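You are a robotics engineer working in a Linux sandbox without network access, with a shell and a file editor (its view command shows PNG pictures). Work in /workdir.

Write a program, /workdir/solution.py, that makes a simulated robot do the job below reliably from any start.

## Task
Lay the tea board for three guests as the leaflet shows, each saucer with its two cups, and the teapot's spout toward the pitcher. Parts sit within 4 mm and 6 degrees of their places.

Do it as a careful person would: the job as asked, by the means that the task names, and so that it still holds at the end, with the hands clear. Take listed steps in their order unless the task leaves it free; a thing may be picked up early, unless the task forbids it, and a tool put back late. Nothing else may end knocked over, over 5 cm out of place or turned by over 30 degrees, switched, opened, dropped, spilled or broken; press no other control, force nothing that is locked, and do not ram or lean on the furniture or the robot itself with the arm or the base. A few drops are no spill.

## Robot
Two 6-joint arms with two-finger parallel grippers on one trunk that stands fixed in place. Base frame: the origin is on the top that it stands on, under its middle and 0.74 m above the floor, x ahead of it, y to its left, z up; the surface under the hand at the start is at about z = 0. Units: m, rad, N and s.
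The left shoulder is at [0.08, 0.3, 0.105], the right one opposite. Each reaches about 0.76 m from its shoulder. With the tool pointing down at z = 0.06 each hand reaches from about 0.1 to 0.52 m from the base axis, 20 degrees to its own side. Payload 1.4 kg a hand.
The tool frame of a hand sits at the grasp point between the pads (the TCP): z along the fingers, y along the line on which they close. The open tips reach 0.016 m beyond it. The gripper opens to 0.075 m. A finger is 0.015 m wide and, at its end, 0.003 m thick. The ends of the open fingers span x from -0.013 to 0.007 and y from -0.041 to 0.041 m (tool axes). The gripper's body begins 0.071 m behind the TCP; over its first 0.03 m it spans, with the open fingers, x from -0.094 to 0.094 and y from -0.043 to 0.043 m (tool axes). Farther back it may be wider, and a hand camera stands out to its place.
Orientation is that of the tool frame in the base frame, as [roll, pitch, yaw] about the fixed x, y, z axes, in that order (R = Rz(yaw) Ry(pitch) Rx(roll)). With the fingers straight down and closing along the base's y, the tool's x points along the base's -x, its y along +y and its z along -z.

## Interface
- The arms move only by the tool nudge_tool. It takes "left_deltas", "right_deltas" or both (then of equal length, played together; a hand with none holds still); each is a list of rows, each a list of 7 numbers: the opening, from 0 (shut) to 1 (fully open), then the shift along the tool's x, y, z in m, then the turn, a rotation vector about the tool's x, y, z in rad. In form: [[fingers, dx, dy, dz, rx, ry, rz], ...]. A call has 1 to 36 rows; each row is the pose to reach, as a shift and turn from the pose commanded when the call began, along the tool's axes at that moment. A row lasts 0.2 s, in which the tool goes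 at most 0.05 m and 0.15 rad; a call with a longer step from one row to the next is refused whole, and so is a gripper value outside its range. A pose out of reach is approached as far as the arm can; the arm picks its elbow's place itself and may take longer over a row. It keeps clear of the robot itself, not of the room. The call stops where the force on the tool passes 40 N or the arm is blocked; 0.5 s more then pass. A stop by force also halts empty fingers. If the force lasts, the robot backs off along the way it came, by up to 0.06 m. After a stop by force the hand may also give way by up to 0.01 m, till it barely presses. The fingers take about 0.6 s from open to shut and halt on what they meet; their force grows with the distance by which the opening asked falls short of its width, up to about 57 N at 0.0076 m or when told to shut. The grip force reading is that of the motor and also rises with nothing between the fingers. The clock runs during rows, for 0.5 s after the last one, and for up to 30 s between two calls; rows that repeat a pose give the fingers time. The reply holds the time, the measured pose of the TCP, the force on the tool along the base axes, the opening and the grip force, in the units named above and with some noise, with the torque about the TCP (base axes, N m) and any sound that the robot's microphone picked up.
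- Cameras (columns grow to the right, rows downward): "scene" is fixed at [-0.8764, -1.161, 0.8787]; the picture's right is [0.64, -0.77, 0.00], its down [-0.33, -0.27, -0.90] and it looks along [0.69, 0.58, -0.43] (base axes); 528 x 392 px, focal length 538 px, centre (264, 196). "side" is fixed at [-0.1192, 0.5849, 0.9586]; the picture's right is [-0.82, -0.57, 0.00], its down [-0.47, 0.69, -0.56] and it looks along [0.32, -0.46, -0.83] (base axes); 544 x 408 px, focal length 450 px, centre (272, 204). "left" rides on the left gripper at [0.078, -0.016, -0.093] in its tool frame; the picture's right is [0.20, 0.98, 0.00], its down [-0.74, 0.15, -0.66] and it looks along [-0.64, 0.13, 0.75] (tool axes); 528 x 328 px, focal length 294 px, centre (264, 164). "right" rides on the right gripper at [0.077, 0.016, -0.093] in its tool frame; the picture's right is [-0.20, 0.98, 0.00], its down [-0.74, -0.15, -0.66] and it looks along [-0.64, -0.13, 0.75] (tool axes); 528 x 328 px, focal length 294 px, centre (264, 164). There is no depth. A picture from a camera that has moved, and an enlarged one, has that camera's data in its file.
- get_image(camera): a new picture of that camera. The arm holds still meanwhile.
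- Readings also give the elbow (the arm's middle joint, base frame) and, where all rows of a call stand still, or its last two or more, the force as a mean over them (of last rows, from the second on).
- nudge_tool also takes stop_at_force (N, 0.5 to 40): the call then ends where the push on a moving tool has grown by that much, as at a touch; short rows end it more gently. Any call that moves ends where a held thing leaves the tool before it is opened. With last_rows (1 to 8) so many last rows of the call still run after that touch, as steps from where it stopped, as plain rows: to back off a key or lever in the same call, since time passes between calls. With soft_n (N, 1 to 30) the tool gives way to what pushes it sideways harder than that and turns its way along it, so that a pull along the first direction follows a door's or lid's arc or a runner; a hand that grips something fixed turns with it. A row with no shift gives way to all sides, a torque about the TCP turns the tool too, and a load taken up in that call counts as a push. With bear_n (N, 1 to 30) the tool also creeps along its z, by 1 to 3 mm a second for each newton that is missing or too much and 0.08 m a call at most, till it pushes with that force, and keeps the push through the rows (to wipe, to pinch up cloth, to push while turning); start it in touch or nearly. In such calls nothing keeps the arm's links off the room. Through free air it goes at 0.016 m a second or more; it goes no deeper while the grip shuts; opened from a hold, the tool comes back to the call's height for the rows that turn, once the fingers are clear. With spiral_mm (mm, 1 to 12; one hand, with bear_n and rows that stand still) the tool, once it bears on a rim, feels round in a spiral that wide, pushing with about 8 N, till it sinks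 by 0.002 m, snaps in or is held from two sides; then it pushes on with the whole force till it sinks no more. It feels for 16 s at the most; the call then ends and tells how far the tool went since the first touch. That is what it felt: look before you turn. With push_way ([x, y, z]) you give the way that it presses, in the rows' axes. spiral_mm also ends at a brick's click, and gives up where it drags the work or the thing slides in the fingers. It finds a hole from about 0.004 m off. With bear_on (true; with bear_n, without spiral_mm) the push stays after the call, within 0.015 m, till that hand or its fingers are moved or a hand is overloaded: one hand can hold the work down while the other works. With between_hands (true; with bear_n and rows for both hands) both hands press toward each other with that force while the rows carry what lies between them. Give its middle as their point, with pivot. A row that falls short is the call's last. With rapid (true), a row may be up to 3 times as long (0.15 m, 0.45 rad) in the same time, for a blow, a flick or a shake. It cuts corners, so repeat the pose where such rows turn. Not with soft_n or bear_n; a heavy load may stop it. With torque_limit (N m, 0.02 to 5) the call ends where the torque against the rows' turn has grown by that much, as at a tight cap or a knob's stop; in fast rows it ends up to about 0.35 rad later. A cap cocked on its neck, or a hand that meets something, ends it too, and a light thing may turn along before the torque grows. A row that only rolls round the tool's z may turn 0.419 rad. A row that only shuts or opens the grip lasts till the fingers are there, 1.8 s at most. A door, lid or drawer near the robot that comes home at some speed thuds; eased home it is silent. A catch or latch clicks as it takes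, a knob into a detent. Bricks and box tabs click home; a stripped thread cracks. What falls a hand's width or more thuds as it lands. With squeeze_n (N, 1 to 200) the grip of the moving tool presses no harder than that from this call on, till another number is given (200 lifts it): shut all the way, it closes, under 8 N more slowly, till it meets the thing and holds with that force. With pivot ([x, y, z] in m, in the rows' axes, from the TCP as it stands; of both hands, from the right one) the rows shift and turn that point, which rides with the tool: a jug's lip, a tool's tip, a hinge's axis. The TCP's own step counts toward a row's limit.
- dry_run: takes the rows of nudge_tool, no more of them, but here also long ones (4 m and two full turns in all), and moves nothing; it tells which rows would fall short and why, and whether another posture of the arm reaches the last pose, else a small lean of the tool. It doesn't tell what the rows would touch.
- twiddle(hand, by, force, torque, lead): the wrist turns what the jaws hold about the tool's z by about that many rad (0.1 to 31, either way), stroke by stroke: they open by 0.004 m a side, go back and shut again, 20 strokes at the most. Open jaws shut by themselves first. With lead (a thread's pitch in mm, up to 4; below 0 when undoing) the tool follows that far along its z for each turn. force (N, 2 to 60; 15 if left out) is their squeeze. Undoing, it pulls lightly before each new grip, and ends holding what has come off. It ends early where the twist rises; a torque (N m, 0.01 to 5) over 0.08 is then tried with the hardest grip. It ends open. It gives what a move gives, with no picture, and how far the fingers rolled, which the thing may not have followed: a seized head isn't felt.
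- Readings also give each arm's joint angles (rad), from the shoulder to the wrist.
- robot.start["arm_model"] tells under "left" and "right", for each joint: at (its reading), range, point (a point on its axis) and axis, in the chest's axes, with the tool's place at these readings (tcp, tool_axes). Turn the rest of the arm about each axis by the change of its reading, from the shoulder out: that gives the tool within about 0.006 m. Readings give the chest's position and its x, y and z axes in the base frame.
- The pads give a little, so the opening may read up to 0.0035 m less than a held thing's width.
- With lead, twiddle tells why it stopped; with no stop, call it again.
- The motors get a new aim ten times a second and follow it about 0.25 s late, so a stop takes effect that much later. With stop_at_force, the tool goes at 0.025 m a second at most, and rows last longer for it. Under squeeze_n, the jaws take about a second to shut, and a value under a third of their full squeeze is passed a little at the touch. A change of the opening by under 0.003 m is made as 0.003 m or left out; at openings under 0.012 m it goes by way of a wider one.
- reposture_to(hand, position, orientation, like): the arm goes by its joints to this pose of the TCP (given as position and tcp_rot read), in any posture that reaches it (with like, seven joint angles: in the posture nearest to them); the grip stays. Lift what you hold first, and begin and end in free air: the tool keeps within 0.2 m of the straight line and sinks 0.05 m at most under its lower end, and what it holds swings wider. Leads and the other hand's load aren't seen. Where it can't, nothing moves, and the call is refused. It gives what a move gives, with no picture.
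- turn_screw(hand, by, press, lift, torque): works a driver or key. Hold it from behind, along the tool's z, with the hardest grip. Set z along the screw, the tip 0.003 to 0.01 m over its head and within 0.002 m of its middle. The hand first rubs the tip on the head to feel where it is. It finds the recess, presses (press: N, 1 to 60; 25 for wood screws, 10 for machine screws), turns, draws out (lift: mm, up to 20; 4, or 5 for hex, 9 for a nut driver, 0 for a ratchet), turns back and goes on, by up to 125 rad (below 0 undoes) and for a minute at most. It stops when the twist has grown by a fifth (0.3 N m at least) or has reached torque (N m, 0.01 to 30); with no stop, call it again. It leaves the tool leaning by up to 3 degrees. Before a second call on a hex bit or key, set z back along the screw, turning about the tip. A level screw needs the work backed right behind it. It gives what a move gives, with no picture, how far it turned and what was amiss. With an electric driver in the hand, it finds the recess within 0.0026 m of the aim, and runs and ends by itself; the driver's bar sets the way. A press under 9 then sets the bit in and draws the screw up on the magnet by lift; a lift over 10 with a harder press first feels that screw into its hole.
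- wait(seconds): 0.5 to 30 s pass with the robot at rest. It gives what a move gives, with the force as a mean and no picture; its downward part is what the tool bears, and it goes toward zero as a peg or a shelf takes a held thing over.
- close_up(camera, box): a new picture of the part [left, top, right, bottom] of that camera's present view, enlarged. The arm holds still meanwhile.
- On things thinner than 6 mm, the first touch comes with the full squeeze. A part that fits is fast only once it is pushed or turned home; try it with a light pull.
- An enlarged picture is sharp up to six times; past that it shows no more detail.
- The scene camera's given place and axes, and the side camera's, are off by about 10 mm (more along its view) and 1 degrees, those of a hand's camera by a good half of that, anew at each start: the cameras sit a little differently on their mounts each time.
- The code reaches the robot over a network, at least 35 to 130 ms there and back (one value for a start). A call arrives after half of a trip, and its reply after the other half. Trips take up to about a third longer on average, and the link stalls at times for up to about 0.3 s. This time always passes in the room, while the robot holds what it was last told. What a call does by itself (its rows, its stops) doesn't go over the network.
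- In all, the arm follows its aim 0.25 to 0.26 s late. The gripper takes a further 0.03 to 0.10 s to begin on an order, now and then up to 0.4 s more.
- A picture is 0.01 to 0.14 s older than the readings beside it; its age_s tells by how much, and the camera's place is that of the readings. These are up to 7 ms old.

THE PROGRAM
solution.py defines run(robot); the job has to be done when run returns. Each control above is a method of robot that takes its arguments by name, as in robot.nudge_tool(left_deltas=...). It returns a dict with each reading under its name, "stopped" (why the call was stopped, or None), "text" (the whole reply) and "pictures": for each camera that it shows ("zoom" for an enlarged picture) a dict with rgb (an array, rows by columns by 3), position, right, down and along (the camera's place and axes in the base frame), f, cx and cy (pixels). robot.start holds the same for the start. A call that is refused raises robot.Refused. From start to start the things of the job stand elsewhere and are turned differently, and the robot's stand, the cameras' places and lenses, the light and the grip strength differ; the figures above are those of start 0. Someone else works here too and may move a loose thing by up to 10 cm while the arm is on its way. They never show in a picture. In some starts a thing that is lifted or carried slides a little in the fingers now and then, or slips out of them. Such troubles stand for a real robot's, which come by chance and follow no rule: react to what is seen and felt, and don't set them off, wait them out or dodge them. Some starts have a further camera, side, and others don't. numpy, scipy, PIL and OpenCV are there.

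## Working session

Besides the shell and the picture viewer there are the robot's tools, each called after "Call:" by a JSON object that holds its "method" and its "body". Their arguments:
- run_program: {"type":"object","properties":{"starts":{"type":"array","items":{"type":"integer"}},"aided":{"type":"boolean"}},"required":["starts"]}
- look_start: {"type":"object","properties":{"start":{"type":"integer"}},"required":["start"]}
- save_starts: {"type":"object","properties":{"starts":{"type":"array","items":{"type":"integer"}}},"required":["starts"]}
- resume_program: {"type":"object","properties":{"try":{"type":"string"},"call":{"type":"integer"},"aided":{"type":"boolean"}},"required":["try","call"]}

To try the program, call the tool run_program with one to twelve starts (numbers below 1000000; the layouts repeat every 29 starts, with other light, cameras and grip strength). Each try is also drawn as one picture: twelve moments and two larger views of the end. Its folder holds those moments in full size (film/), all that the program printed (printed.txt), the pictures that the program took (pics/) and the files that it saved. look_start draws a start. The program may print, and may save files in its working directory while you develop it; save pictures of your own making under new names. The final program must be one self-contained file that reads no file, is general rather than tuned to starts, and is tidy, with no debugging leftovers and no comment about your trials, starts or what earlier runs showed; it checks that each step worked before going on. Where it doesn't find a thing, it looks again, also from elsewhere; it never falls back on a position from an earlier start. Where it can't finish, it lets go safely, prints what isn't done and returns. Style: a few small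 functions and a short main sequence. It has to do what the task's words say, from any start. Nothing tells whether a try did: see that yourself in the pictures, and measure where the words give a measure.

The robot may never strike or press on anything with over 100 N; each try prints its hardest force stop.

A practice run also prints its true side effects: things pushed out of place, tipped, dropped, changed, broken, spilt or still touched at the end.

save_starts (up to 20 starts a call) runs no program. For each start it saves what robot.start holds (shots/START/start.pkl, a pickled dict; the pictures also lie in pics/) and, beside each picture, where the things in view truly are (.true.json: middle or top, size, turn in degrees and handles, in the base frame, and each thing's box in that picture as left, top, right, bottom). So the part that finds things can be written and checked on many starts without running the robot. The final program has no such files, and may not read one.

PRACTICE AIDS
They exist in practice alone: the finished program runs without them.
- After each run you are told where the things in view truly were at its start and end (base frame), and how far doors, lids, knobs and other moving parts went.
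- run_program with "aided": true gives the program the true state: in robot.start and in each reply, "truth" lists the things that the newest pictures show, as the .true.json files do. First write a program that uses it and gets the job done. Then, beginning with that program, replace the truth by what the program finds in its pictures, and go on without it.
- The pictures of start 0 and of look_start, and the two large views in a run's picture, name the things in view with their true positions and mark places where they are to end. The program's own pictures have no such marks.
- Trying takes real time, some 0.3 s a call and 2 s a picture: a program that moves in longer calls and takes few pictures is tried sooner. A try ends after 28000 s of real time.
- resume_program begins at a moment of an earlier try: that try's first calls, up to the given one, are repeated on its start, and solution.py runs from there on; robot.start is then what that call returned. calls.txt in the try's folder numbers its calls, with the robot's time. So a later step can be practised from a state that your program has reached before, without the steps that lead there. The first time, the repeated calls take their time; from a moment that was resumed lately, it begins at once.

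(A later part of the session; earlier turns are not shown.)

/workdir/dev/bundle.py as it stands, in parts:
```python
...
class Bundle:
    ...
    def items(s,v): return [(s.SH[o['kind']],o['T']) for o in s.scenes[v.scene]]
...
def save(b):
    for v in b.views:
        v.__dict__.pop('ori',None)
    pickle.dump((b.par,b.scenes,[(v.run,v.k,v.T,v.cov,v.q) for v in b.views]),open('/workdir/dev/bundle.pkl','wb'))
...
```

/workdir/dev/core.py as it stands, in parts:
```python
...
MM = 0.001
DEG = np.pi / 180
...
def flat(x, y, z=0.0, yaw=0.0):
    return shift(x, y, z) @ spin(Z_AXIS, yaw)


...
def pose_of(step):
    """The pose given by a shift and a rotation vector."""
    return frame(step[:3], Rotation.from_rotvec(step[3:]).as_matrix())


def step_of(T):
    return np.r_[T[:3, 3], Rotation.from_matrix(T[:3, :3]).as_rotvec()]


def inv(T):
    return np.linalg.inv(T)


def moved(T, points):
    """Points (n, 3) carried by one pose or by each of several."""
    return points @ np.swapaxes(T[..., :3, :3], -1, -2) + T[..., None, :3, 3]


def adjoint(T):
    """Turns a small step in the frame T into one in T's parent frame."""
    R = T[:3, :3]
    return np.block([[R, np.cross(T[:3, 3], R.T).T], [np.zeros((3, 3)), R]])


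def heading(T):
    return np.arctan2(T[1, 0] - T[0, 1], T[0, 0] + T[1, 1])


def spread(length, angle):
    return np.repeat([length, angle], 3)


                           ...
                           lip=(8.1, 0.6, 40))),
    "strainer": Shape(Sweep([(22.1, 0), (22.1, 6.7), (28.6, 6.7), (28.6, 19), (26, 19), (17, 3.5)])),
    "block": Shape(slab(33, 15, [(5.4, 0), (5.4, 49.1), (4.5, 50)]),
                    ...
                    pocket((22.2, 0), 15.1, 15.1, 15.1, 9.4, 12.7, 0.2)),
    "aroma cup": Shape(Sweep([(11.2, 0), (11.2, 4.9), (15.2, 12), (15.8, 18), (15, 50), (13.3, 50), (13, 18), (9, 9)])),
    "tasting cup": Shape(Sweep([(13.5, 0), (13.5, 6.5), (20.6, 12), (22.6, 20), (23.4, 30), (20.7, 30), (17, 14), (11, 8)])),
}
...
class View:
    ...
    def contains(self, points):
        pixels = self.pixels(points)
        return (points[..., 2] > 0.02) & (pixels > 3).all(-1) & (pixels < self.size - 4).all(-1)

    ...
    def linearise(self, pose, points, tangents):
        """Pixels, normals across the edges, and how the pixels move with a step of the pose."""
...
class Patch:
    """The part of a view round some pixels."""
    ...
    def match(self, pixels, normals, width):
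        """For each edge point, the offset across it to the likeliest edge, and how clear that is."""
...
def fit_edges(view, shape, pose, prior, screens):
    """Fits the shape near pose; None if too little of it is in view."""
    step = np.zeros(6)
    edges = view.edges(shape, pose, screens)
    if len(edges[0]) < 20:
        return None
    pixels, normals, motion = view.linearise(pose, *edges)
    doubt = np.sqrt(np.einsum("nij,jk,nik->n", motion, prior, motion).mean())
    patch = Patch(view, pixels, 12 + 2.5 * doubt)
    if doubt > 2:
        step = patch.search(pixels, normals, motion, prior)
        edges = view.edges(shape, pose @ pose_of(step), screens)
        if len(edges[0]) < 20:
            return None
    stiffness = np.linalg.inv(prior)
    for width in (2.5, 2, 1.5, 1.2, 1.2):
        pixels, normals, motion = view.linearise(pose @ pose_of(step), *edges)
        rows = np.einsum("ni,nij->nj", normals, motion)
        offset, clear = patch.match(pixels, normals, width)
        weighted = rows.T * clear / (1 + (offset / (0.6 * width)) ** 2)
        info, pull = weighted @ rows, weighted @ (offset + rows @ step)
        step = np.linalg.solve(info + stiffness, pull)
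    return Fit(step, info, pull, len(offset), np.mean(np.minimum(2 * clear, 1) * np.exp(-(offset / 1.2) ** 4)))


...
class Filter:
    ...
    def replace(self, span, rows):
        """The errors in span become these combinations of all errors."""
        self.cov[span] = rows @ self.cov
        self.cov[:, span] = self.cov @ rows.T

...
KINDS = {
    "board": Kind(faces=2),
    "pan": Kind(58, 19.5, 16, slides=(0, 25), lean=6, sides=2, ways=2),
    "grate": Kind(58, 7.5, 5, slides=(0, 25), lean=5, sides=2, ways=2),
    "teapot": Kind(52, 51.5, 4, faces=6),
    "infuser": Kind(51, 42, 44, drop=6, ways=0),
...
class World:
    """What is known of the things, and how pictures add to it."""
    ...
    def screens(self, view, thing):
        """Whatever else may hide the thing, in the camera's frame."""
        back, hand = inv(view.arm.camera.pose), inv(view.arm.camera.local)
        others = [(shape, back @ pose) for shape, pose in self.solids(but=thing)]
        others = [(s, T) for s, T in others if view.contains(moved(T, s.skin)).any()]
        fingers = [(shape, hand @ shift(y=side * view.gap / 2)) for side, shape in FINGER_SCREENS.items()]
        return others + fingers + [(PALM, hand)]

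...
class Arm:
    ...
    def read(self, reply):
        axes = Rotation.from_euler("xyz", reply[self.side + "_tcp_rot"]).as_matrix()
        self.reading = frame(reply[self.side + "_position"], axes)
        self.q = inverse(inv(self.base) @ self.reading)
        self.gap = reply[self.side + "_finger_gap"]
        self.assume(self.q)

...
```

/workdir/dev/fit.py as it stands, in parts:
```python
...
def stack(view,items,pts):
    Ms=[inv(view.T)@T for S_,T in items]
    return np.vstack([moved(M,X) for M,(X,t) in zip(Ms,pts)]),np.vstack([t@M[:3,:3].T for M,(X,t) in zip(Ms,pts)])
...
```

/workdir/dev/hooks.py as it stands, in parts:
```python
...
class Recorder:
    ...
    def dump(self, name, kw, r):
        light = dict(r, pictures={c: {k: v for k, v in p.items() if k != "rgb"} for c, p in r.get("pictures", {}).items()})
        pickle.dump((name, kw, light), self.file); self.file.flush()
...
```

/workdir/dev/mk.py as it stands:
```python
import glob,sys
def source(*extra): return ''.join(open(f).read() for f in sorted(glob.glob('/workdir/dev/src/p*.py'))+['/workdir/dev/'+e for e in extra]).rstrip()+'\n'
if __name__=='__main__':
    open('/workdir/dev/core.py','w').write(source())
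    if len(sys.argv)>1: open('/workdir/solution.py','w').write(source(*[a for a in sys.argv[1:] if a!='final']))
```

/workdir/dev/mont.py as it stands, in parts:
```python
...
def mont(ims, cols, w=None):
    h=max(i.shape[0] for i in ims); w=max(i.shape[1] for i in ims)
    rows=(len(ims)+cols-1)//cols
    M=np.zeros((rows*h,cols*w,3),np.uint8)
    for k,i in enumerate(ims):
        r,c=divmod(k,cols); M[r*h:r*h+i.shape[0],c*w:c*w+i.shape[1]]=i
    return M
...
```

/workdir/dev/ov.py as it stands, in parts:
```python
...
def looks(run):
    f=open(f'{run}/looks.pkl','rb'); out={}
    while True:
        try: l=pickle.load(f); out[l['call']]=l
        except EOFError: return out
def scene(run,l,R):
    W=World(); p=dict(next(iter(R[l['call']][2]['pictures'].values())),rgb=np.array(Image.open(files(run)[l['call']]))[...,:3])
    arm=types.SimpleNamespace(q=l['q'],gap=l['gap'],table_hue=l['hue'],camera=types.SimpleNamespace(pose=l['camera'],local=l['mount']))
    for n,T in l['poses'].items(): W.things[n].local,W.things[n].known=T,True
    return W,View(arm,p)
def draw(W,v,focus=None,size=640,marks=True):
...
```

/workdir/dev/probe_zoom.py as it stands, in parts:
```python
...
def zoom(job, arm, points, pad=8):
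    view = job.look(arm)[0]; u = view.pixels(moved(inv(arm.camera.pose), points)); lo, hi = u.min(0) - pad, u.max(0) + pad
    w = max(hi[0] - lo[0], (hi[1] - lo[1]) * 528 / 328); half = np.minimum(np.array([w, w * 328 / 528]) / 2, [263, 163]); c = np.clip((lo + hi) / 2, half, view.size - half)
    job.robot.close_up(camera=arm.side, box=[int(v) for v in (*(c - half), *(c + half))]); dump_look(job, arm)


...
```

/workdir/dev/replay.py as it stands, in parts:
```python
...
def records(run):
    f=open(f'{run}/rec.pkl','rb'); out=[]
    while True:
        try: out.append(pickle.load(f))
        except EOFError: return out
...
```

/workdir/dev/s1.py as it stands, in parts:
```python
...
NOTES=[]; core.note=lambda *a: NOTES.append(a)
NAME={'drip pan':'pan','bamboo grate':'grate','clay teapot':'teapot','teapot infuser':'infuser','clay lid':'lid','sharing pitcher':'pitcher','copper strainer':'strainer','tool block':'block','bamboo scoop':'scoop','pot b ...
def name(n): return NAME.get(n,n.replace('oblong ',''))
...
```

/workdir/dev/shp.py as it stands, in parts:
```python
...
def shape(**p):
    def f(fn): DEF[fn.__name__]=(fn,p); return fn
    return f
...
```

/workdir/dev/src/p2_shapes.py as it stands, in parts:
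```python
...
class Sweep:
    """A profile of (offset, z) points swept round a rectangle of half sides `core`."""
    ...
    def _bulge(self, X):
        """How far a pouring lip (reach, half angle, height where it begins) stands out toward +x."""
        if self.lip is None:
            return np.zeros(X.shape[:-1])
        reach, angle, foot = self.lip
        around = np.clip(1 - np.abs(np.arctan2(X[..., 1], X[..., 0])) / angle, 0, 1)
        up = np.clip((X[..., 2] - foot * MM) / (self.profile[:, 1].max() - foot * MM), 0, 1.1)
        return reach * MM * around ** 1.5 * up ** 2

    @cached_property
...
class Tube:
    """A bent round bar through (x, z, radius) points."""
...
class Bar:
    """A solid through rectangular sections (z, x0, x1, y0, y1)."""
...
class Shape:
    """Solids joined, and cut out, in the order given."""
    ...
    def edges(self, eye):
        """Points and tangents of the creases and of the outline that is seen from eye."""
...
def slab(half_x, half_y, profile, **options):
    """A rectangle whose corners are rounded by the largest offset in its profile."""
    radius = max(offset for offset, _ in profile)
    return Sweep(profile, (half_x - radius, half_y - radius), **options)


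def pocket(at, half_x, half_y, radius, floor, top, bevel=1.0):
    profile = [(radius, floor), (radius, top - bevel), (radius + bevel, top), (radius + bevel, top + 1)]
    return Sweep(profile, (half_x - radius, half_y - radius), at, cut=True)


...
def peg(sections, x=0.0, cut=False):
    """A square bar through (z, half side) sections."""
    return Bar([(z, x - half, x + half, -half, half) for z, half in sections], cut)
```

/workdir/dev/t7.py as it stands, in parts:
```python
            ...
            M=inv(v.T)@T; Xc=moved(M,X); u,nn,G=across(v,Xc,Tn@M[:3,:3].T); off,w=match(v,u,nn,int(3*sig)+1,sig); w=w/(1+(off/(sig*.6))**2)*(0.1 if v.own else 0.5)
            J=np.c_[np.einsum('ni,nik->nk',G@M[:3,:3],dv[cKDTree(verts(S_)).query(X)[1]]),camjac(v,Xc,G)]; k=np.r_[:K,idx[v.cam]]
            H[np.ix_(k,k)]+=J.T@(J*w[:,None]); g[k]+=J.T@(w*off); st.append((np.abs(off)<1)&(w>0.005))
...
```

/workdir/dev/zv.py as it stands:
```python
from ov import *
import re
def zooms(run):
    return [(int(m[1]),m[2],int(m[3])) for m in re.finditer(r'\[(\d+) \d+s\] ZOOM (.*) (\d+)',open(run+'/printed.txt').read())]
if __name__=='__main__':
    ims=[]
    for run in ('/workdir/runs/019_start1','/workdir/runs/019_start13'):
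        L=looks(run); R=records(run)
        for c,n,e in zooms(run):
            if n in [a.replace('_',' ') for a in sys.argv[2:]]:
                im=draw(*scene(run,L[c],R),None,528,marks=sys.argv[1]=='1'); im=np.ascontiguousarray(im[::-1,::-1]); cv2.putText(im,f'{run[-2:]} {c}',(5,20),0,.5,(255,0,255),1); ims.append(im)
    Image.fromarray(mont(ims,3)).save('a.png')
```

View /workdir/dev/b.png

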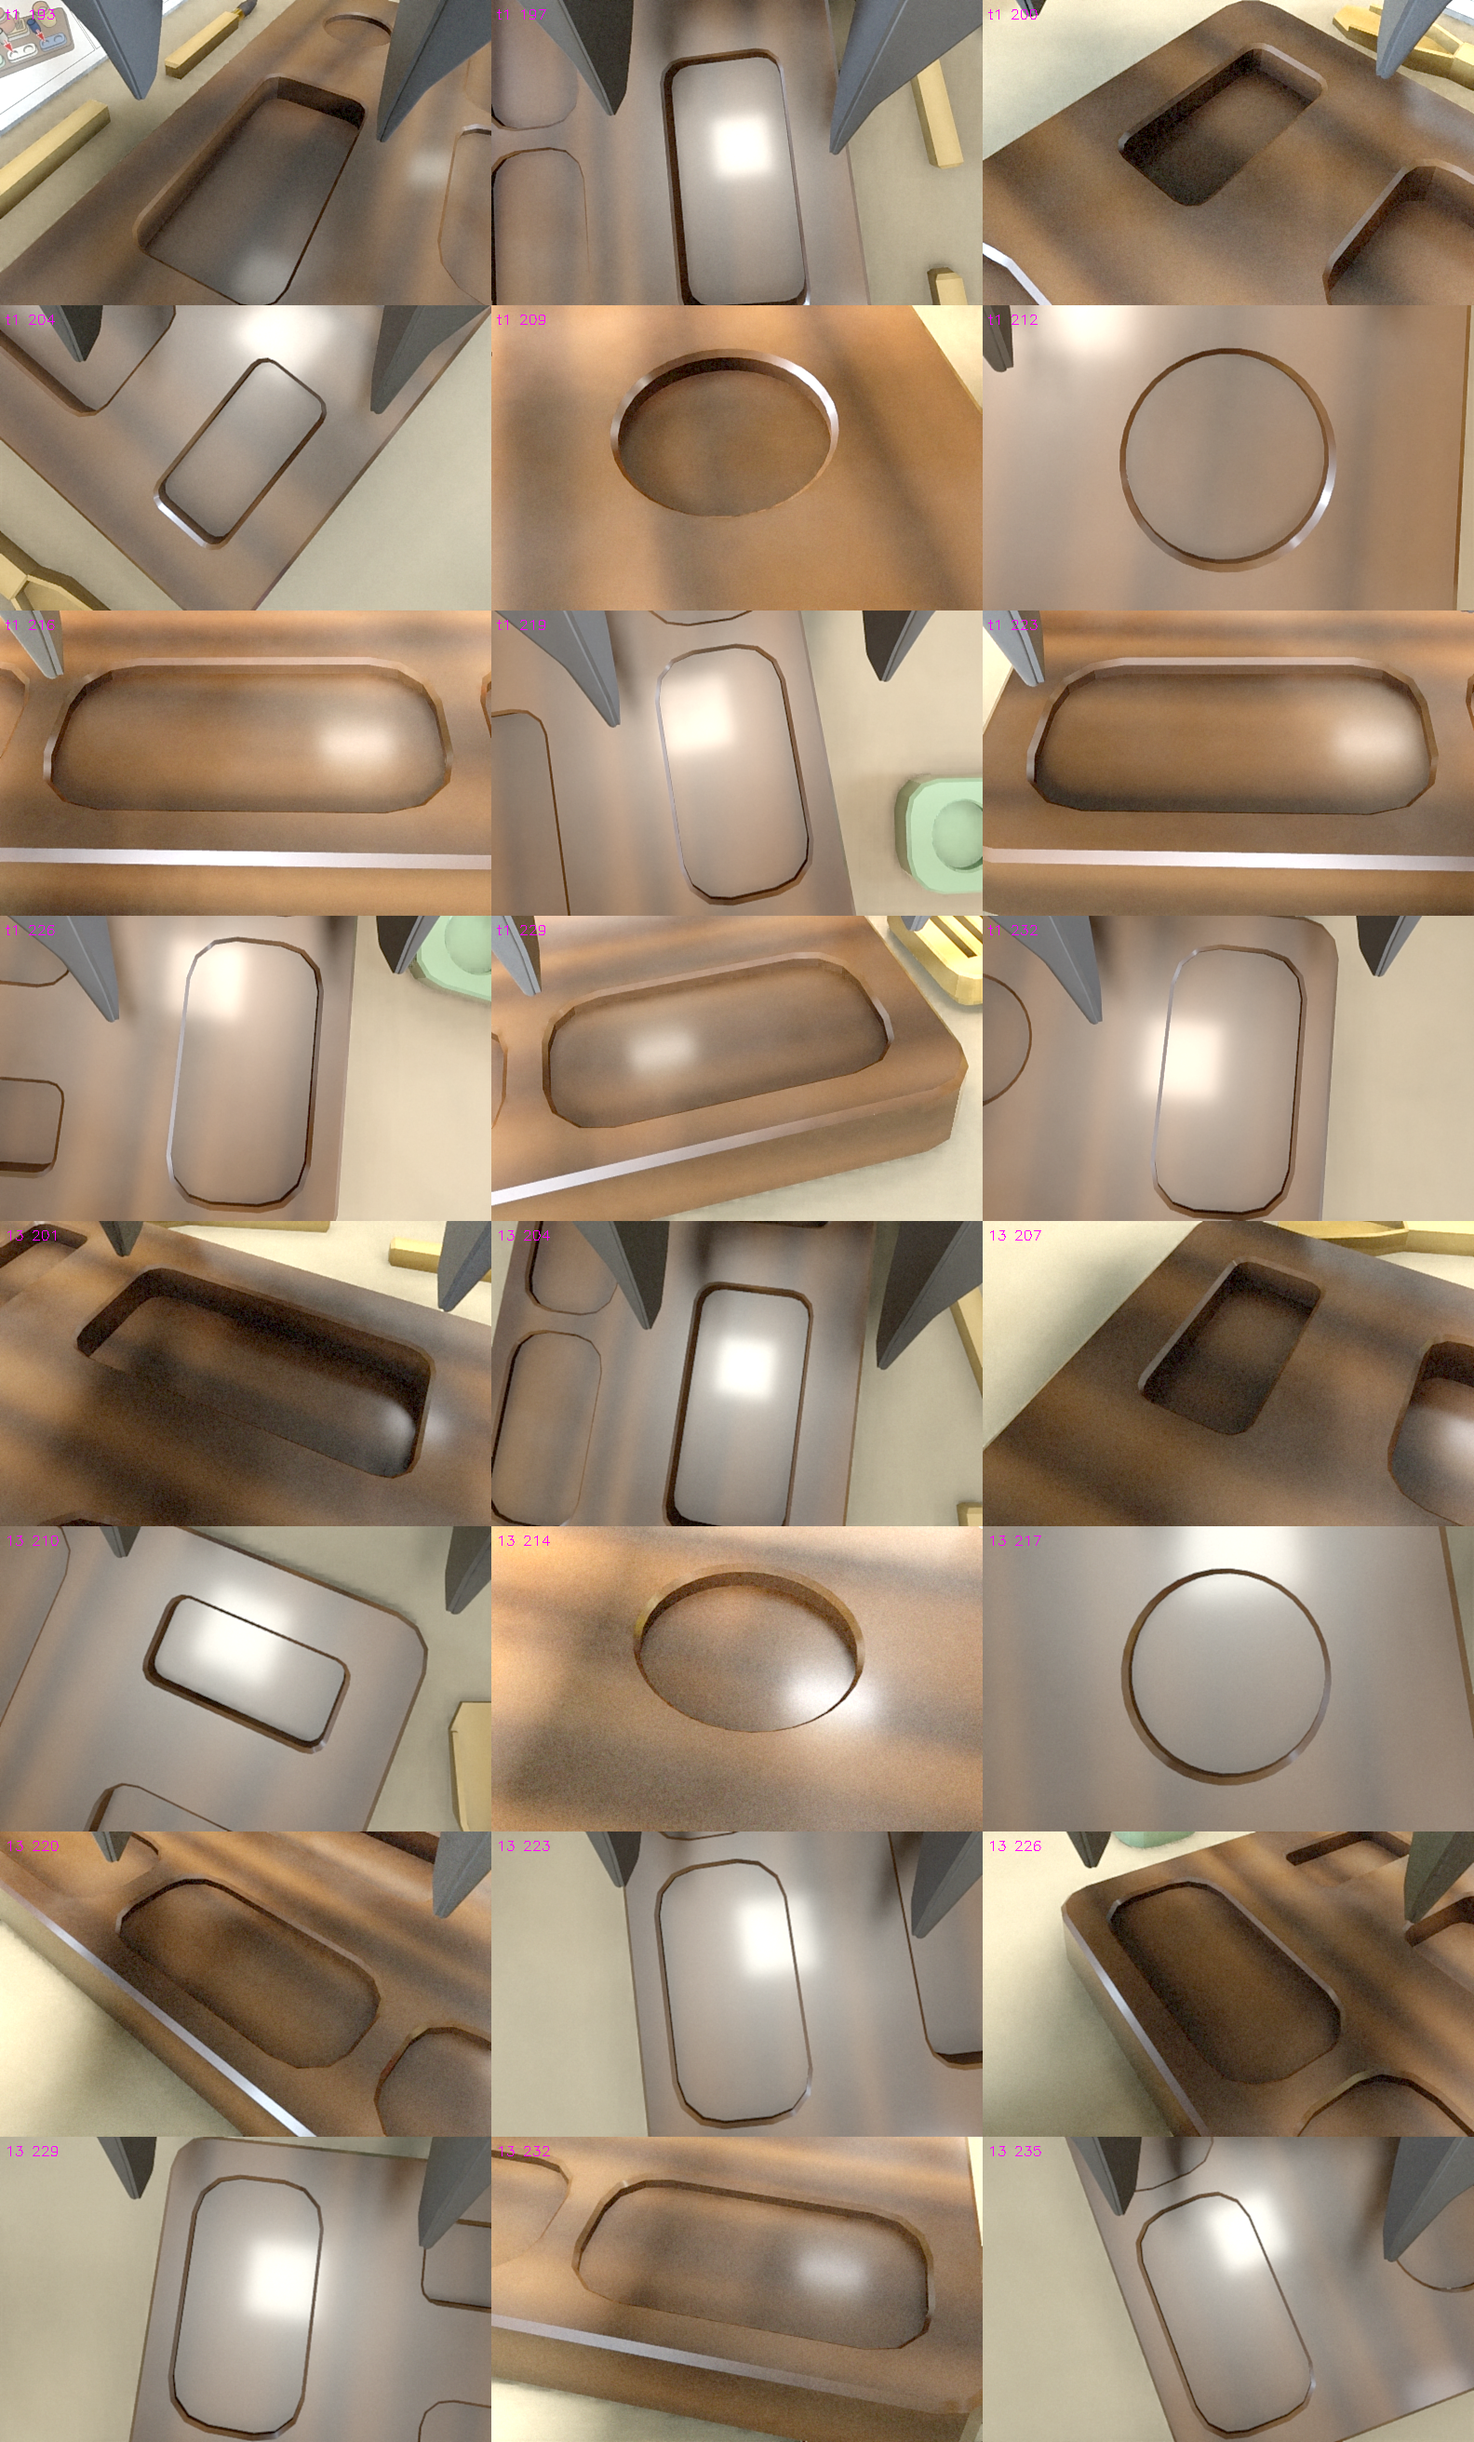

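View /workdir/dev/a.png

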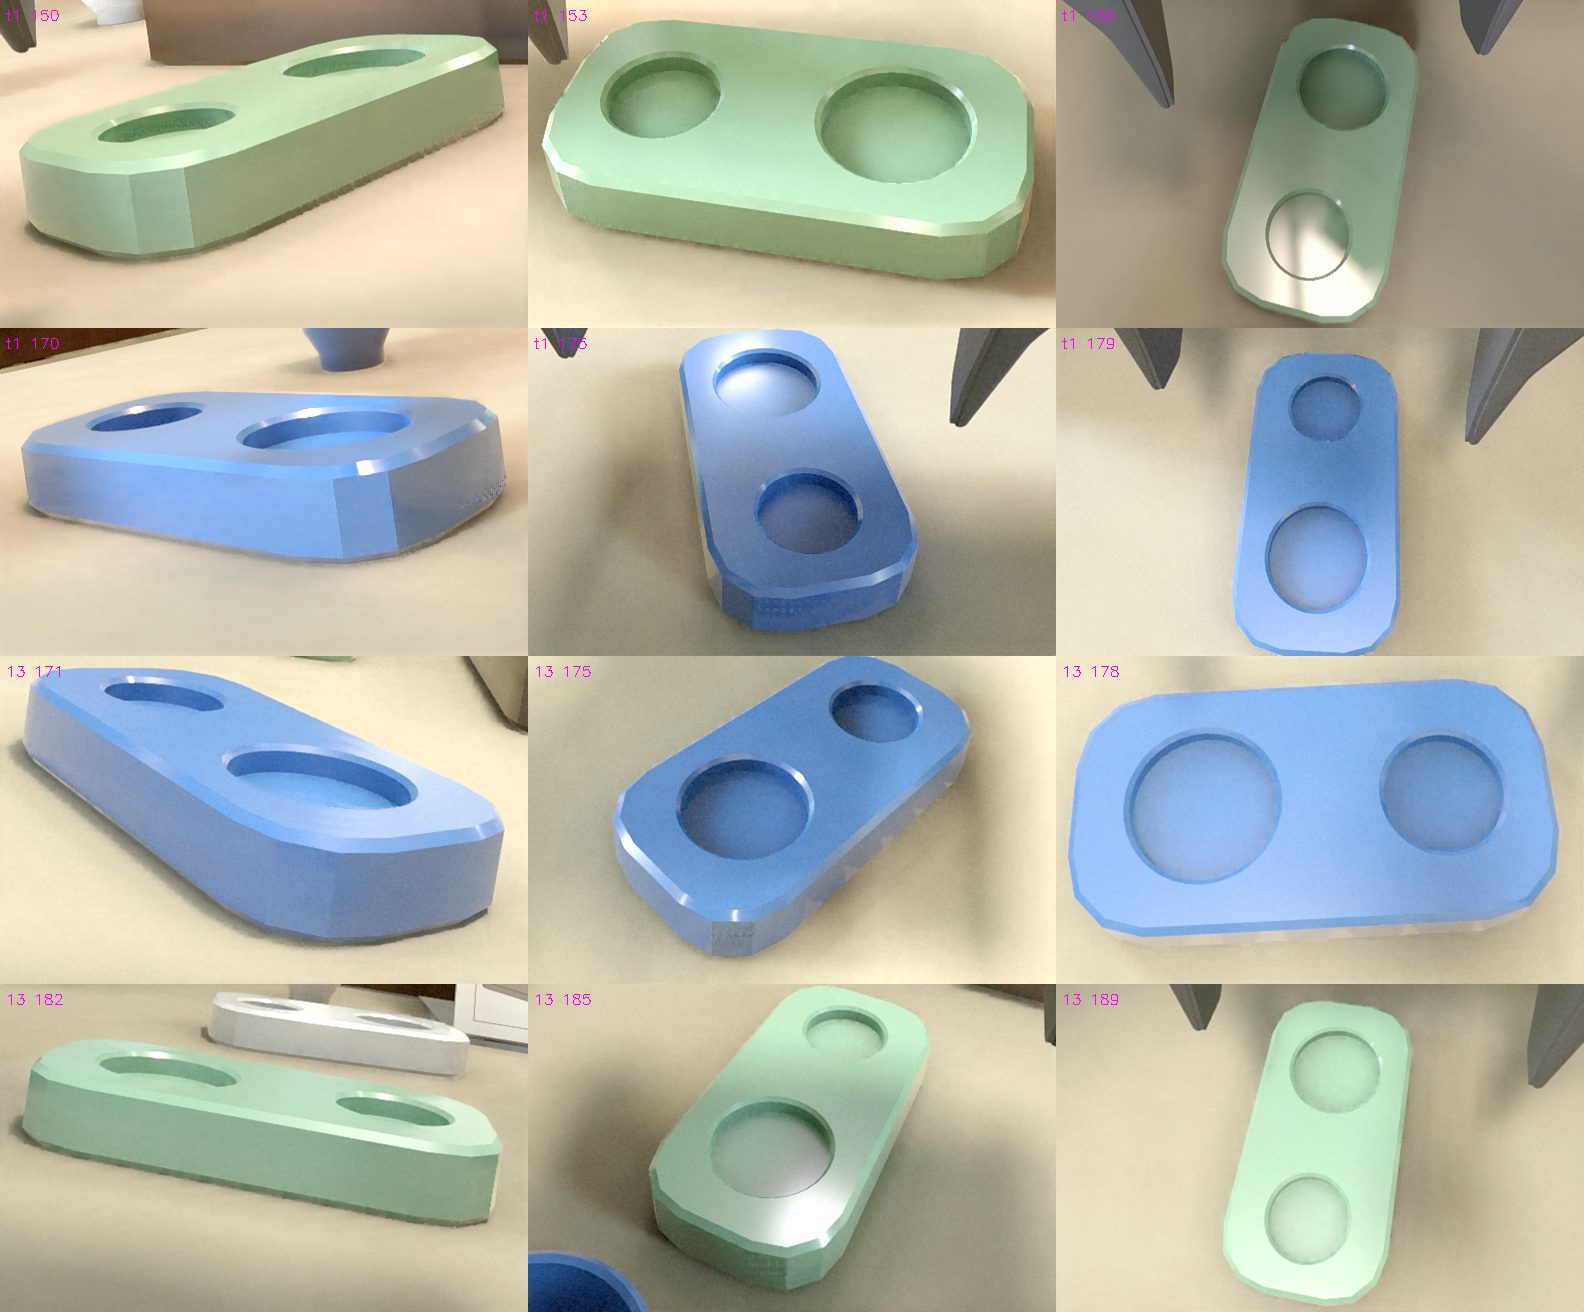

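```bash
cd /workdir/dev; export OMP_NUM_THREADS=1 OPENBLAS_NUM_THREADS=1; python zv.py 0 pitcher lid ; cp a.png b.png; python - <<'E'
from zv import *
run='/workdir/runs/019_start1'; R=records(run)
print([ (t['name'],t['centre']) for t in R[0][2]['truth']][:3]); print(R[0][2]['truth'][0]); print(R[47][1], R[47][2]['pictures'], len(R[47][2].get('truth',[])))
for run in ('019_start1','019_start13'):
    R=records('/workdir/runs/'+run); first={}
    for k,r in enumerate(R):
        for t in r[2].get('truth',[]):
            c=np.array(t['centre']); o=first.setdefault(t['name'],c)
            if np.abs(c-o).max()>0.0015: print(run,k,t['name'],o,c,t['yaw']); first[t['name']]=c
E
```

```text
[('drip pan', [0.219, -0.392, 0.015]), ('bamboo grate', [0.353, -0.359, 0.009]), ('clay teapot', [0.458, -0.374, 0.031])]
{'name': 'drip pan', 'centre': [0.219, -0.392, 0.015], 'size': [0.124, 0.058, 0.03], 'yaw': 138.0, 'tilt': 0, 'foot_top_z': [0.0, 0.03]}
{'camera': 'right', 'box': [182, 36, 356, 144]} {'zoom': {'position': array([ 0.1455, -0.5883,  0.0746]), 'right': array([0.1174, 0.9889, 0.0917]), 'down': array([ 0.0272, -0.0956,  0.9951]), 'along': array([ 0.9927, -0.1142, -0.0381]), 'f': 893.6, 'cx': 248.8, 'cy': 388.6, 'age_s': 0.024}} 16
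019_start1 55 clay lid [ 0.518 -0.562  0.016] [ 0.572 -0.54   0.016] -25.0
019_start13 51 clay lid [ 0.346 -0.269  0.016] [ 0.271 -0.304  0.016] 154.0
```

View /workdir/dev/b.png

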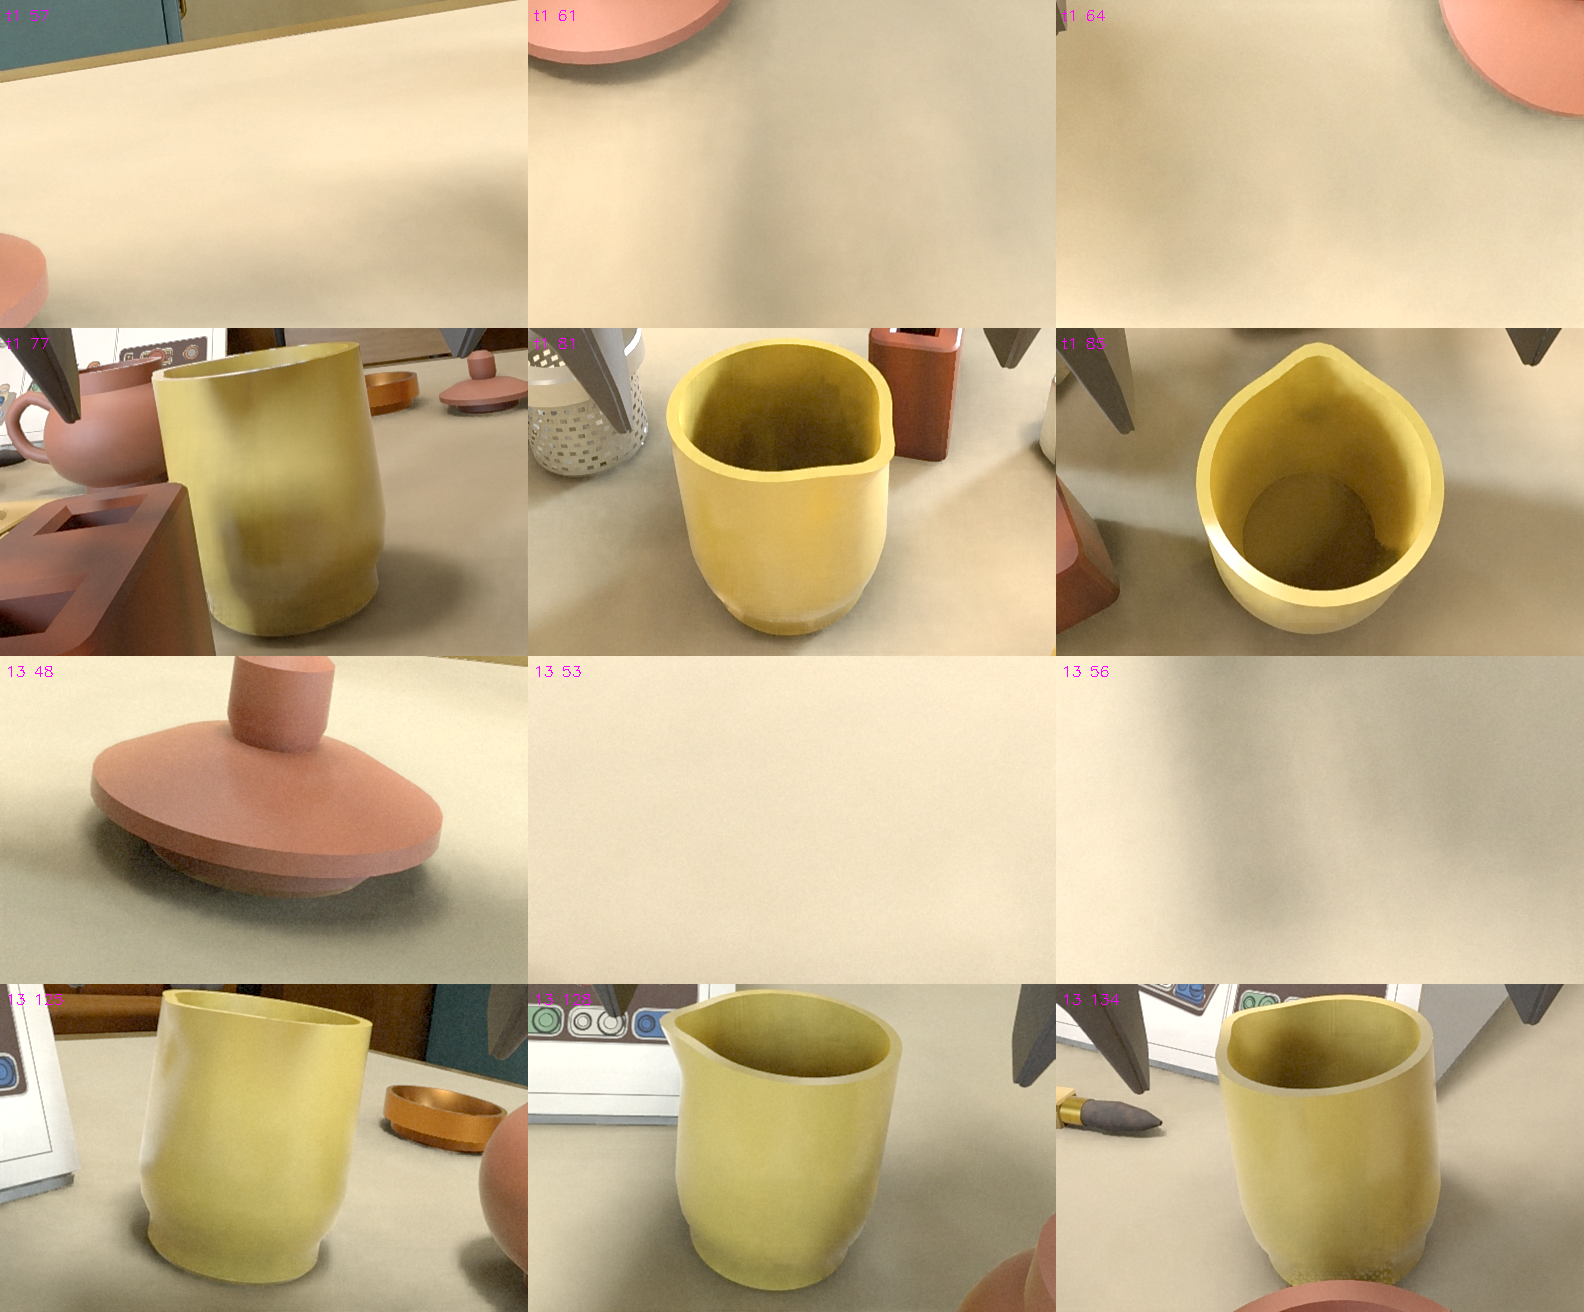

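```bash
cd /workdir/dev; export OMP_NUM_THREADS=1 OPENBLAS_NUM_THREADS=1
python - <<'E'
import re
p='src/p2_shapes.py'; s=open(p).read()
s=s.replace("""        around = np.clip(1 - np.abs(np.arctan2(X[..., 1], X[..., 0])) / angle, 0, 1)
        up = np.clip((X[..., 2] - foot * MM) / (self.profile[:, 1].max() - foot * MM), 0, 1.1)
        return reach * MM * around ** 1.5 * up ** 2
""","""        around = np.exp(-(np.arctan2(X[..., 1], X[..., 0]) / angle) ** 2)
        up = np.clip((X[..., 2] - foot * MM) / (self.profile[:, 1].max() - foot * MM), 0, 1.1)
        return reach * MM * around * up ** 2
""")
open(p,'w').write(s)
E
python mk.py
cat > bun2.py <<'E'
import re,sys,pickle,os,types,time; from ov import *; from scipy.spatial import cKDTree
def bevelled(r,low,top,b,c): return [(r-b,low),(r,low+b),(r,top-c),(r-c,top)]
SRC={
'board':"""Shape(slab({hx:100},{hy:180},[({r:16.3},0),({r},{H:24}-{c:2}),({r}-{c},{H})]),
 *[pocket(({sx:-61},y*{sy:113}),{26},{50},{17},{21},{H},{1.3}) for y in (-1,0,1)],
 pocket(({px:41},{25}),{30},{63},{11},{8!},{H},{b:1.8}),pocket(({px},{140}),{34},{16},{6},{14!},{H},{b}),pocket(({px},{-118}),{w:23.5},{w},{w},{20!},{H},{1.5}))""",
'pan':"Shape(slab({62!},{29!},[({r:10}-{b:1.5},0),({r},{b}),({r},{H:30!}-{c:0.7}),({r}-{c},{H}),({i:7}+{d:0.7},{H}),({i},{H}-{d}),({i},{4})]))",
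'grate':"""Shape(slab({62!},{29!},[({8},0),({p:9},{1.5}),({p},{s:6!}),({r:11.6},{s}),({r},{H:18!}-{c:1.2}),({r}-{c},{H})]),pocket((0,0),{w:22},{w},{w},{13!},{H},{1.5}),
 *[pocket((x*k,0),{a:1.6},{17},{a}*.5,-1,{H},{0.6}) for x in ({33},{42},{51}) for k in (-1,1)])""",
'teapot':"""Shape(Sweep([({19.5},0),({f:20.5},{1.2}),({f},{5.5}),({28.3},9),({35.5},19),({37.2},29),({35.5},38),({31.2},46),({n:26!},{m:51.2}),({n},{H:61!}),({i:22},{H}),({i},51),(30,38),(30,22),(18,8)]),
 Tube([(x,z,{3.5}) for x,z in [(-31,{43.3}),({-48.2},{51.6}),({-60.2},{43.2}),({-60.6},33.4),({-55.2},{23.8}),(-45.9,{19.5}),(-33,{17})]]),
 Tube([(34,{23.8},{7.7}),({47.5},{30.3},{6.4}),({54.8},43.6,{4.6}),({64.2},{56.3},{3.6})]))""",
'infuser':"Shape(Sweep([({19},0),({r:20.7},{2}),({r},{s:38!}),({R:26!},{s}),({R},{H:48!}-{c:1}),({R}-{c},{H}),({i:18}+{d:1},{H}),({i},{H}-{d}),({i},2)]))",
'lid':"Shape(Sweep([({15.5},0),({r:17},{1.5}),({r},{s:7!}),({R:26!},{s}),({R},{10}),({17},{15.5}),({6},{17.5}),({k:7.1},{20}),({k},{29}),({4.5},{32!})]))",
'pitcher':"Shape(Sweep([({21.5},0),({f:22.5},{1.2}),({f},{6.3}),({26.5},13),({28.3},20),({28.2},40),({27.5},{H:66!}),({24.5},{H}),(25,22),({18},{8})],lip=({8},{0.3~},{44})))",
'strainer':"Shape(Sweep([({21},0),({r:22.5},{1.5}),({r},{s:7!}),({R:29!},{s}),({R},{H:19!}),({26},{H}),({17},{3.5})]))",
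'block':"Shape(slab({33!},{15!},bevelled({5.4},0,{H:50!},{1.5},{1.2})),*(peg([(10,{w:6.6}),({H}-{c:1.8},{w}),({H},{w}+{c}),({H}+1,{w}+{c})],k*{18},cut=True) for k in (-1,1)))",
'scoop':"""Shape(peg([(0,{4.5}),({2},{w:6}),({a:84.4},{w})]),Bar([(z,-6,{-2.4},-y,y) for z,y in [({a},{y0:6}),({z1:98},{y1:10.8}),({z2:124},{y2:10.8}),({138!},{6.5})]]),
 *[Bar([(z,-6,top,*sorted((side*y,side*(y-{2.5})))) for z,y,top in [({a},{y0},{4}),({z1},{y1},{4}),({z2},{y2},{3})]]) for side in (-1,1)])""",
'brush':"Shape(peg([(0,{4.5}),({2},{w:6}),({a:84.4},{w})]),Sweep([({r:5.1},84),({r},96),({5.5},110),({4.1},121),({0.8},{130!})]))",
'saucer':"Shape(slab({49!},{25!},bevelled({16.5},0,{H:15!},{1},{1.5})),pocket(({-27},0),{a:11.7},{a},{a},{f:10.5},{H},{c:1}),pocket(({22},0),{b:14.7},{b},{b},{f},{H},{c}))",
'aroma cup':"Shape(Sweep([({10},0),({f:11},{1}),({f},{6}),({15.5},{13}),({15.8},20),({r:15.5},{H:50!}-{c:0.7}),({r}-{c},{H}),({13.3},{H}),(13,18),(9,9)]))",
'tasting cup':"Shape(Sweep([({12.7},0),({f:13.7},{1}),({f},{6.5}),({21},{13}),({22.8},20),({r:23.3},{H:30!}-{c:0.7}),({r}-{c},{H}),({20.7},{H}),(17,14),({11},{8})]))",
}
if os.path.exists('src2.py'): exec(open('src2.py').read())
class Model:
    def __init__(s,src):
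        s.x,s.sig,names=[],[],{}
        def sub(m):
            n,_,v=m[1].rpartition(':')
            if v in names: return f'P[{names[v]}]'
            if n: names[n]=len(s.x)
            s.sig.append(0.15 if v[-1]=='!' else 0.1 if v[-1]=='~' else 1.5); s.x.append(float(v.rstrip('!~'))); return f'P[{len(s.x)-1}]'
        s.code=re.sub(r'\{([^}]*)\}',sub,src); s.x=np.array(s.x); s.x0=s.x.copy(); s.sig=np.array(s.sig); s.src=src
    def build(s,x): return eval(s.code,{**globals(),'P':x})
    def text(s): return re.sub(r'P\[(\d+)\]',lambda m:f'{s.x[int(m[1])]:.2f}'.rstrip('0').rstrip('.') if abs(s.x[int(m[1])])<1 else f'{s.x[int(m[1])]:.1f}'.removesuffix('.0'),s.code)
    def prepare(s):
        verts=lambda S:[np.vstack([x.creases[0] for x in S.solids]),np.vstack([np.zeros((0,3))]+[x.grid.reshape(-1,3) for x in S.solids if x.grid is not None])]
        s.shape=s.build(s.x); V=verts(s.shape); s.tree=cKDTree(np.vstack(V)); D=[]
        for k in range(len(s.x)):
            for e in (1e-4,-1e-4):
                x=s.x.copy(); x[k]+=e; U=verts(s.build(x))
                if all(u.shape==v.shape for u,v in zip(U,V)): D.append((np.vstack(U)-np.vstack(V))/e); break
            else: D.append(0*np.vstack(V)); print('stuck',k)
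        s.D=np.stack(D,-1)
def model_of(n): return next(k for k in SRC if n.endswith(k))
TRUE={'drip pan':'pan','bamboo grate':'grate','clay teapot':'teapot','teapot infuser':'infuser','clay lid':'lid','sharing pitcher':'pitcher','copper strainer':'strainer','tool block':'block'}
def load():
    views,objs,cams=[],{},{}
    for run in ('019_start1','019_start13','018_start1','018_start2'):
        path='/workdir/runs/'+run; L=looks(path); R=records(path); last=L[max(L)]
        for c,l in L.items():
            W,v=scene(path,l,R); zoom=R[c][0]=='close_up'; v.zoom=v.focal/294; v.run,v.call=run,c; v.cam=(run,c-zoom); cams.setdefault(v.cam,dict(T=l['camera'],T0=l['camera'])); v.things={}
            truth={TRUE.get(t['name'],t['name'].replace('oblong ','')):t for t in R[c][2]['truth']}
            for n,T in l['poses'].items():
                if run<'019':
                    if not l['seen'].get(n) or np.linalg.norm(T[:3,3]-l['camera'][:3,3])>0.19 or n=='board': v.things[n]=T; continue
                    key=(run,n,c); objs[key]=dict(T=T,T0=T,sig=spread(1*MM,1.5*DEG))
                else:
                    key=(run,n,n=='lid' and c>50); T=last['poses'][n] if n!='lid' else T; k=KINDS[model_of(n)]; sig=np.array([2e-3,2e-3,1e-4,1e-3,1e-3,.05])
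                    if k.stick: sig=np.array([2e-4,2e-3,2e-3,.05,2e-3,2e-3])
                    if n in truth and n not in('teapot','pitcher'): T=flat(*truth[n]['centre'][:2],0,heading(T)); sig[:2]=4e-4
                    if n=='pitcher': sig[5]=.3
                    objs.setdefault(key,dict(T=T,T0=T,sig=sig))
                v.things[n]=key
            views.append(v)
    return views,objs,cams
def pose(v,n): k=v.things[n]; return objs[k]['T'] if type(k) is tuple else k
def world(v):
    W0.fixtures=[]
    for n,t in W0.things.items():
        t.known=n in v.things; t.shape=M[model_of(n)].shape
        if t.known: t.local=pose(v,n)
    v.arm.camera.pose=cams[v.cam]['T']; return W0
def step(width,free):
    for m in M.values():
        if free or not hasattr(m,'shape'): m.prepare()
    idx={}; n=0
    for key,k in [(a,len(m.x)) for a,m in M.items()]+[(a,6) for a in objs]+[(a,6) for a in cams]: idx[key]=np.arange(n,n+k); n+=k
    import scipy.sparse as sp, scipy.sparse.linalg as sl
    I,J_,X_=[],[],[]; g=np.zeros(n); stat={}
    def add(k,H): I.append(np.repeat(k,len(k))); J_.append(np.tile(k,len(k))); X_.append(H.ravel())
    for v in views:
        W=world(v); back=inv(v.arm.camera.pose); s=v.zoom**0.6; small=cv2.resize(v.rgb,None,fx=1/s,fy=1/s,interpolation=cv2.INTER_AREA) if s>1.05 else v.rgb; f=small.shape[1]/528
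        if s>1.05: f=1/s
        patch=Patch(types.SimpleNamespace(rgb=small),np.array([[0,0],[600,600]]),0)
        for name,key in v.things.items():
            t=W.things[name]; T=back@t.pose
            if type(key) is not tuple or np.linalg.norm(T[:3,3])-t.shape.radius>0.3 or not v.contains(moved(T,t.shape.skin)).any(): continue
            P,Tn=v.edges(t.shape,T,W.screens(v,t))
            if len(P)<10: continue
            m=M[model_of(name)]; u,nn,mo=v.linearise(T,P,Tn); rows=np.einsum('ni,nij->nj',nn,mo)*f; off,clear=patch.match((u+.5)*f-.5,nn,width)
            w=clear/(1+(off/(.6*width))**2)*(0.3 if s>1.05 else 0.08); J=np.c_[rows,-rows@adjoint(inv(T)),np.einsum('ni,nik->nk',rows[:,:3],m.D[m.tree.query(P)[1]])]
            k=np.r_[idx[key],idx[v.cam],idx[model_of(name)]]; add(k,J.T@(J*w[:,None])); g[k]+=J.T@(w*off)
            if s>1.05: stat.setdefault(model_of(name),[]).append(np.minimum(2*clear,1)*np.exp(-(off/1.2)**4))
    for a,m in M.items(): w=1/m.sig**2 if free else 0*m.sig+1e8; add(idx[a],np.diag(w+1)); g[idx[a]]+=w*(m.x0-m.x)*free
    for D in (objs,cams):
        for a,o in D.items(): w=1/o.get('sig',spread(1.5*MM,0.4*DEG))**2; add(idx[a],np.diag(w)); g[idx[a]]+=w*step_of(inv(o['T'])@o['T0'])
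    d=sl.spsolve(sp.csc_matrix((np.concatenate(X_),(np.concatenate(I),np.concatenate(J_))),shape=(n,n)),g)
    for a,m in M.items(): m.x=m.x+d[idx[a]]*free
    for D in (objs,cams):
        for a,o in D.items(): o['T']=o['T']@pose_of(d[idx[a]])
    print(width,free,*[f'{k}:{np.concatenate(x).mean():.2f}' for k,x in stat.items()],flush=True)
M={k:Model(s) for k,s in SRC.items()}; W0=World(); views,objs,cams=load()
if os.path.exists('bun2.pkl'):
    X,O,C=pickle.load(open('bun2.pkl','rb'))
    for k,(src,x) in X.items():
        if src==M[k].src: M[k].x=x
    for D,E in((objs,O),(cams,C)):
        for k in D: D[k]['T']=E[k]['T']
if __name__=='__main__':
    if sys.argv[1]=='fit':
        for a in sys.argv[2:]: t0=time.time(); step(abs(float(a)),float(a)>0); pickle.dump(({k:(m.src,m.x) for k,m in M.items()},objs,cams),open('bun2.pkl','wb'))
        for k,m in M.items(): print(k,m.text())
    else:
        from zv import zooms
        for m in M.values(): m.shape=m.build(m.x)
        Z={(r,c):n for r in('019_start1','019_start13') for c,n,e in zooms('/workdir/runs/'+r)}; ims=[]
        for a in sys.argv[1:]:
            for v in views:
                if a==f'{v.run[9:]}:{v.call}' or Z.get((v.run,v.call))==a.replace('_',' '): im=np.ascontiguousarray(draw(world(v),v,None,528)[::-1,::-1]); cv2.putText(im,f'{v.run[9:]}:{v.call}',(5,20),0,.5,(255,0,255),1); ims.append(im)
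        Image.fromarray(mont(ims,3)).save('a.png')
E
time python bun2.py fit -3 -2 2.5 2 1.5
```

```text
3.0 False infuser:0.25 lid:0.09 pan:0.31 grate:0.28 pitcher:0.36 block:0.24 teapot:0.32 strainer:0.24 board:0.37 brush:0.37 scoop:0.34 saucer:0.26 tasting cup:0.21 aroma cup:0.22
2.0 False infuser:0.30 lid:0.09 pan:0.39 grate:0.36 pitcher:0.47 block:0.31 teapot:0.42 strainer:0.28 board:0.49 brush:0.48 scoop:0.47 saucer:0.38 tasting cup:0.25 aroma cup:0.25
2.5 True infuser:0.29 lid:0.09 pan:0.39 grate:0.36 pitcher:0.47 block:0.29 teapot:0.42 strainer:0.27 board:0.51 brush:0.52 scoop:0.50 saucer:0.43 tasting cup:0.25 aroma cup:0.24
2.0 True infuser:0.32 lid:0.11 pan:0.45 grate:0.41 pitcher:0.53 block:0.33 teapot:0.49 strainer:0.29 board:0.63 brush:0.56 scoop:0.59 saucer:0.48 tasting cup:0.27 aroma cup:0.27
1.5 True infuser:0.35 lid:0.11 pan:0.48 grate:0.45 pitcher:0.56 block:0.37 teapot:0.53 strainer:0.31 board:0.70 brush:0.59 scoop:0.64 saucer:0.50 tasting cup:0.29 aroma cup:0.28
board Shape(slab(100.2,180.2,[(16.9,0),(16.9,24.4-1.9),(16.9-1.9,24.4)]),
 *[pocket((-60.5,y*113),25.9,50,17.4,20.5,24.4,1.1) for y in (-1,0,1)],
 pocket((41.4,25.2),29.9,63.1,11.6,7.8,24.4,1),pocket((41.4,140.2),34,16,6.7,13.8,24.4,1),pocket((41.4,-118),23.9,23.9,23.9,20.1,24.4,0.89))
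pan Shape(slab(62,28.9,[(10.1-1.3,0),(10.1,1.3),(10.1,29.9-0.42),(10.1-0.42,29.9),(7.4+0.36,29.9),(7.4,29.9-0.36),(7.4,3.5)]))
grate Shape(slab(62,29.2,[(7.4,0),(8.9,1.7),(8.9,6.2),(11.5,6.2),(11.5,17.8-1),(11.5-1,17.8)]),pocket((0,0),22.2,22.2,22.2,13.1,17.8,1.2),
 *[pocket((x*k,0),2.1,17.4,2.1*.5,-1,17.8,0.41) for x in (33,41.9,50.8) for k in (-1,1)])
teapot Shape(Sweep([(19.6,0),(20.8,0.85),(20.8,5.9),(28,9),(35.8,19),(37.3,29),(35.5,38),(31.3,46),(25.9,51.2),(25.9,61.1),(22,61.1),(22,51),(30,38),(30,22),(18,8)]),
 Tube([(x,z,3.5) for x,z in [(-31,43.4),(-48.3,51.8),(-60.4,43),(-60.6,33.4),(-55.2,23.8),(-45.9,19.7),(-33,16.9)]]),
 Tube([(34,23.9,7.6),(47.8,30.5,6.5),(54.1,43.6,5),(64,56.4,3.6)]))
infuser Shape(Sweep([(18.6,0),(20.6,2.3),(20.6,37.9),(26,37.9),(26,48-0.89),(26-0.89,48),(17.9+0.45,48),(17.9,48-0.45),(17.9,2)]))
lid Shape(Sweep([(15.8,0),(16.7,1.2),(16.7,7),(25.9,7),(25.9,10.2),(16.8,15),(6.2,17.4),(7.4,20.1),(7.4,29.7),(3.8,32)]))
pitcher Shape(Sweep([(21.8,0),(22.6,0.83),(22.6,6.1),(26.4,13),(27.9,20),(28.1,40),(27.9,66),(24.7,66),(25,22),(18.3,8.8)],lip=(7.4,0.3,44)))
strainer Shape(Sweep([(21.4,0),(22.5,1.3),(22.5,6.9),(28.9,6.9),(28.9,19),(25.9,19),(17,3.4)]))
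block Shape(slab(33,15,bevelled(5,0,50,1.1,1.2)),*(peg([(10,6.6),(50-1.8,6.6),(50,6.6+1.8),(50+1,6.6+1.8)],k*18,cut=True) for k in (-1,1)))
scoop Shape(peg([(0,4.2),(1.4,6),(84.4,6)]),Bar([(z,-6,-2.2,-y,y) for z,y in [(84.4,6),(98.7,11),(124.4,11.3),(138,6.6)]]),
 *[Bar([(z,-6,top,*sorted((side*y,side*(y-2.3)))) for z,y,top in [(84.4,6,3.8),(98.7,11,4.1),(124.4,11.3,1.5)]]) for side in (-1,1)])
brush Shape(peg([(0,4.2),(1.9,6),(84.3,6)]),Sweep([(5.1,84),(5.1,96),(5.7,110),(4,121),(0.75,130)]))
saucer Shape(slab(49,25.1,bevelled(17,0,14.5,0.72,1.5)),pocket((-26.9,0),11.8,11.8,11.8,9.9,14.5,0.76),pocket((22.1,0),14.9,14.9,14.9,9.9,14.5,0.76))
aroma cup Shape(Sweep([(9.7,0),(10.6,0.85),(10.6,6),(15,13.2),(15.4,20),(15.5,50-0.63),(15.5-0.63,50),(13.1,50),(13,18),(9,9)]))
tasting cup Shape(Sweep([(13.6,0),(14.3,0.54),(14.3,6.5),(21.1,12.8),(22.9,20),(23.1,30-0.52),(23.1-0.52,30),(20.7,30),(17,14),(11.3,7.3)]))
real	0m55.553s
user	0m53.087s
sys	0m0.545s
```

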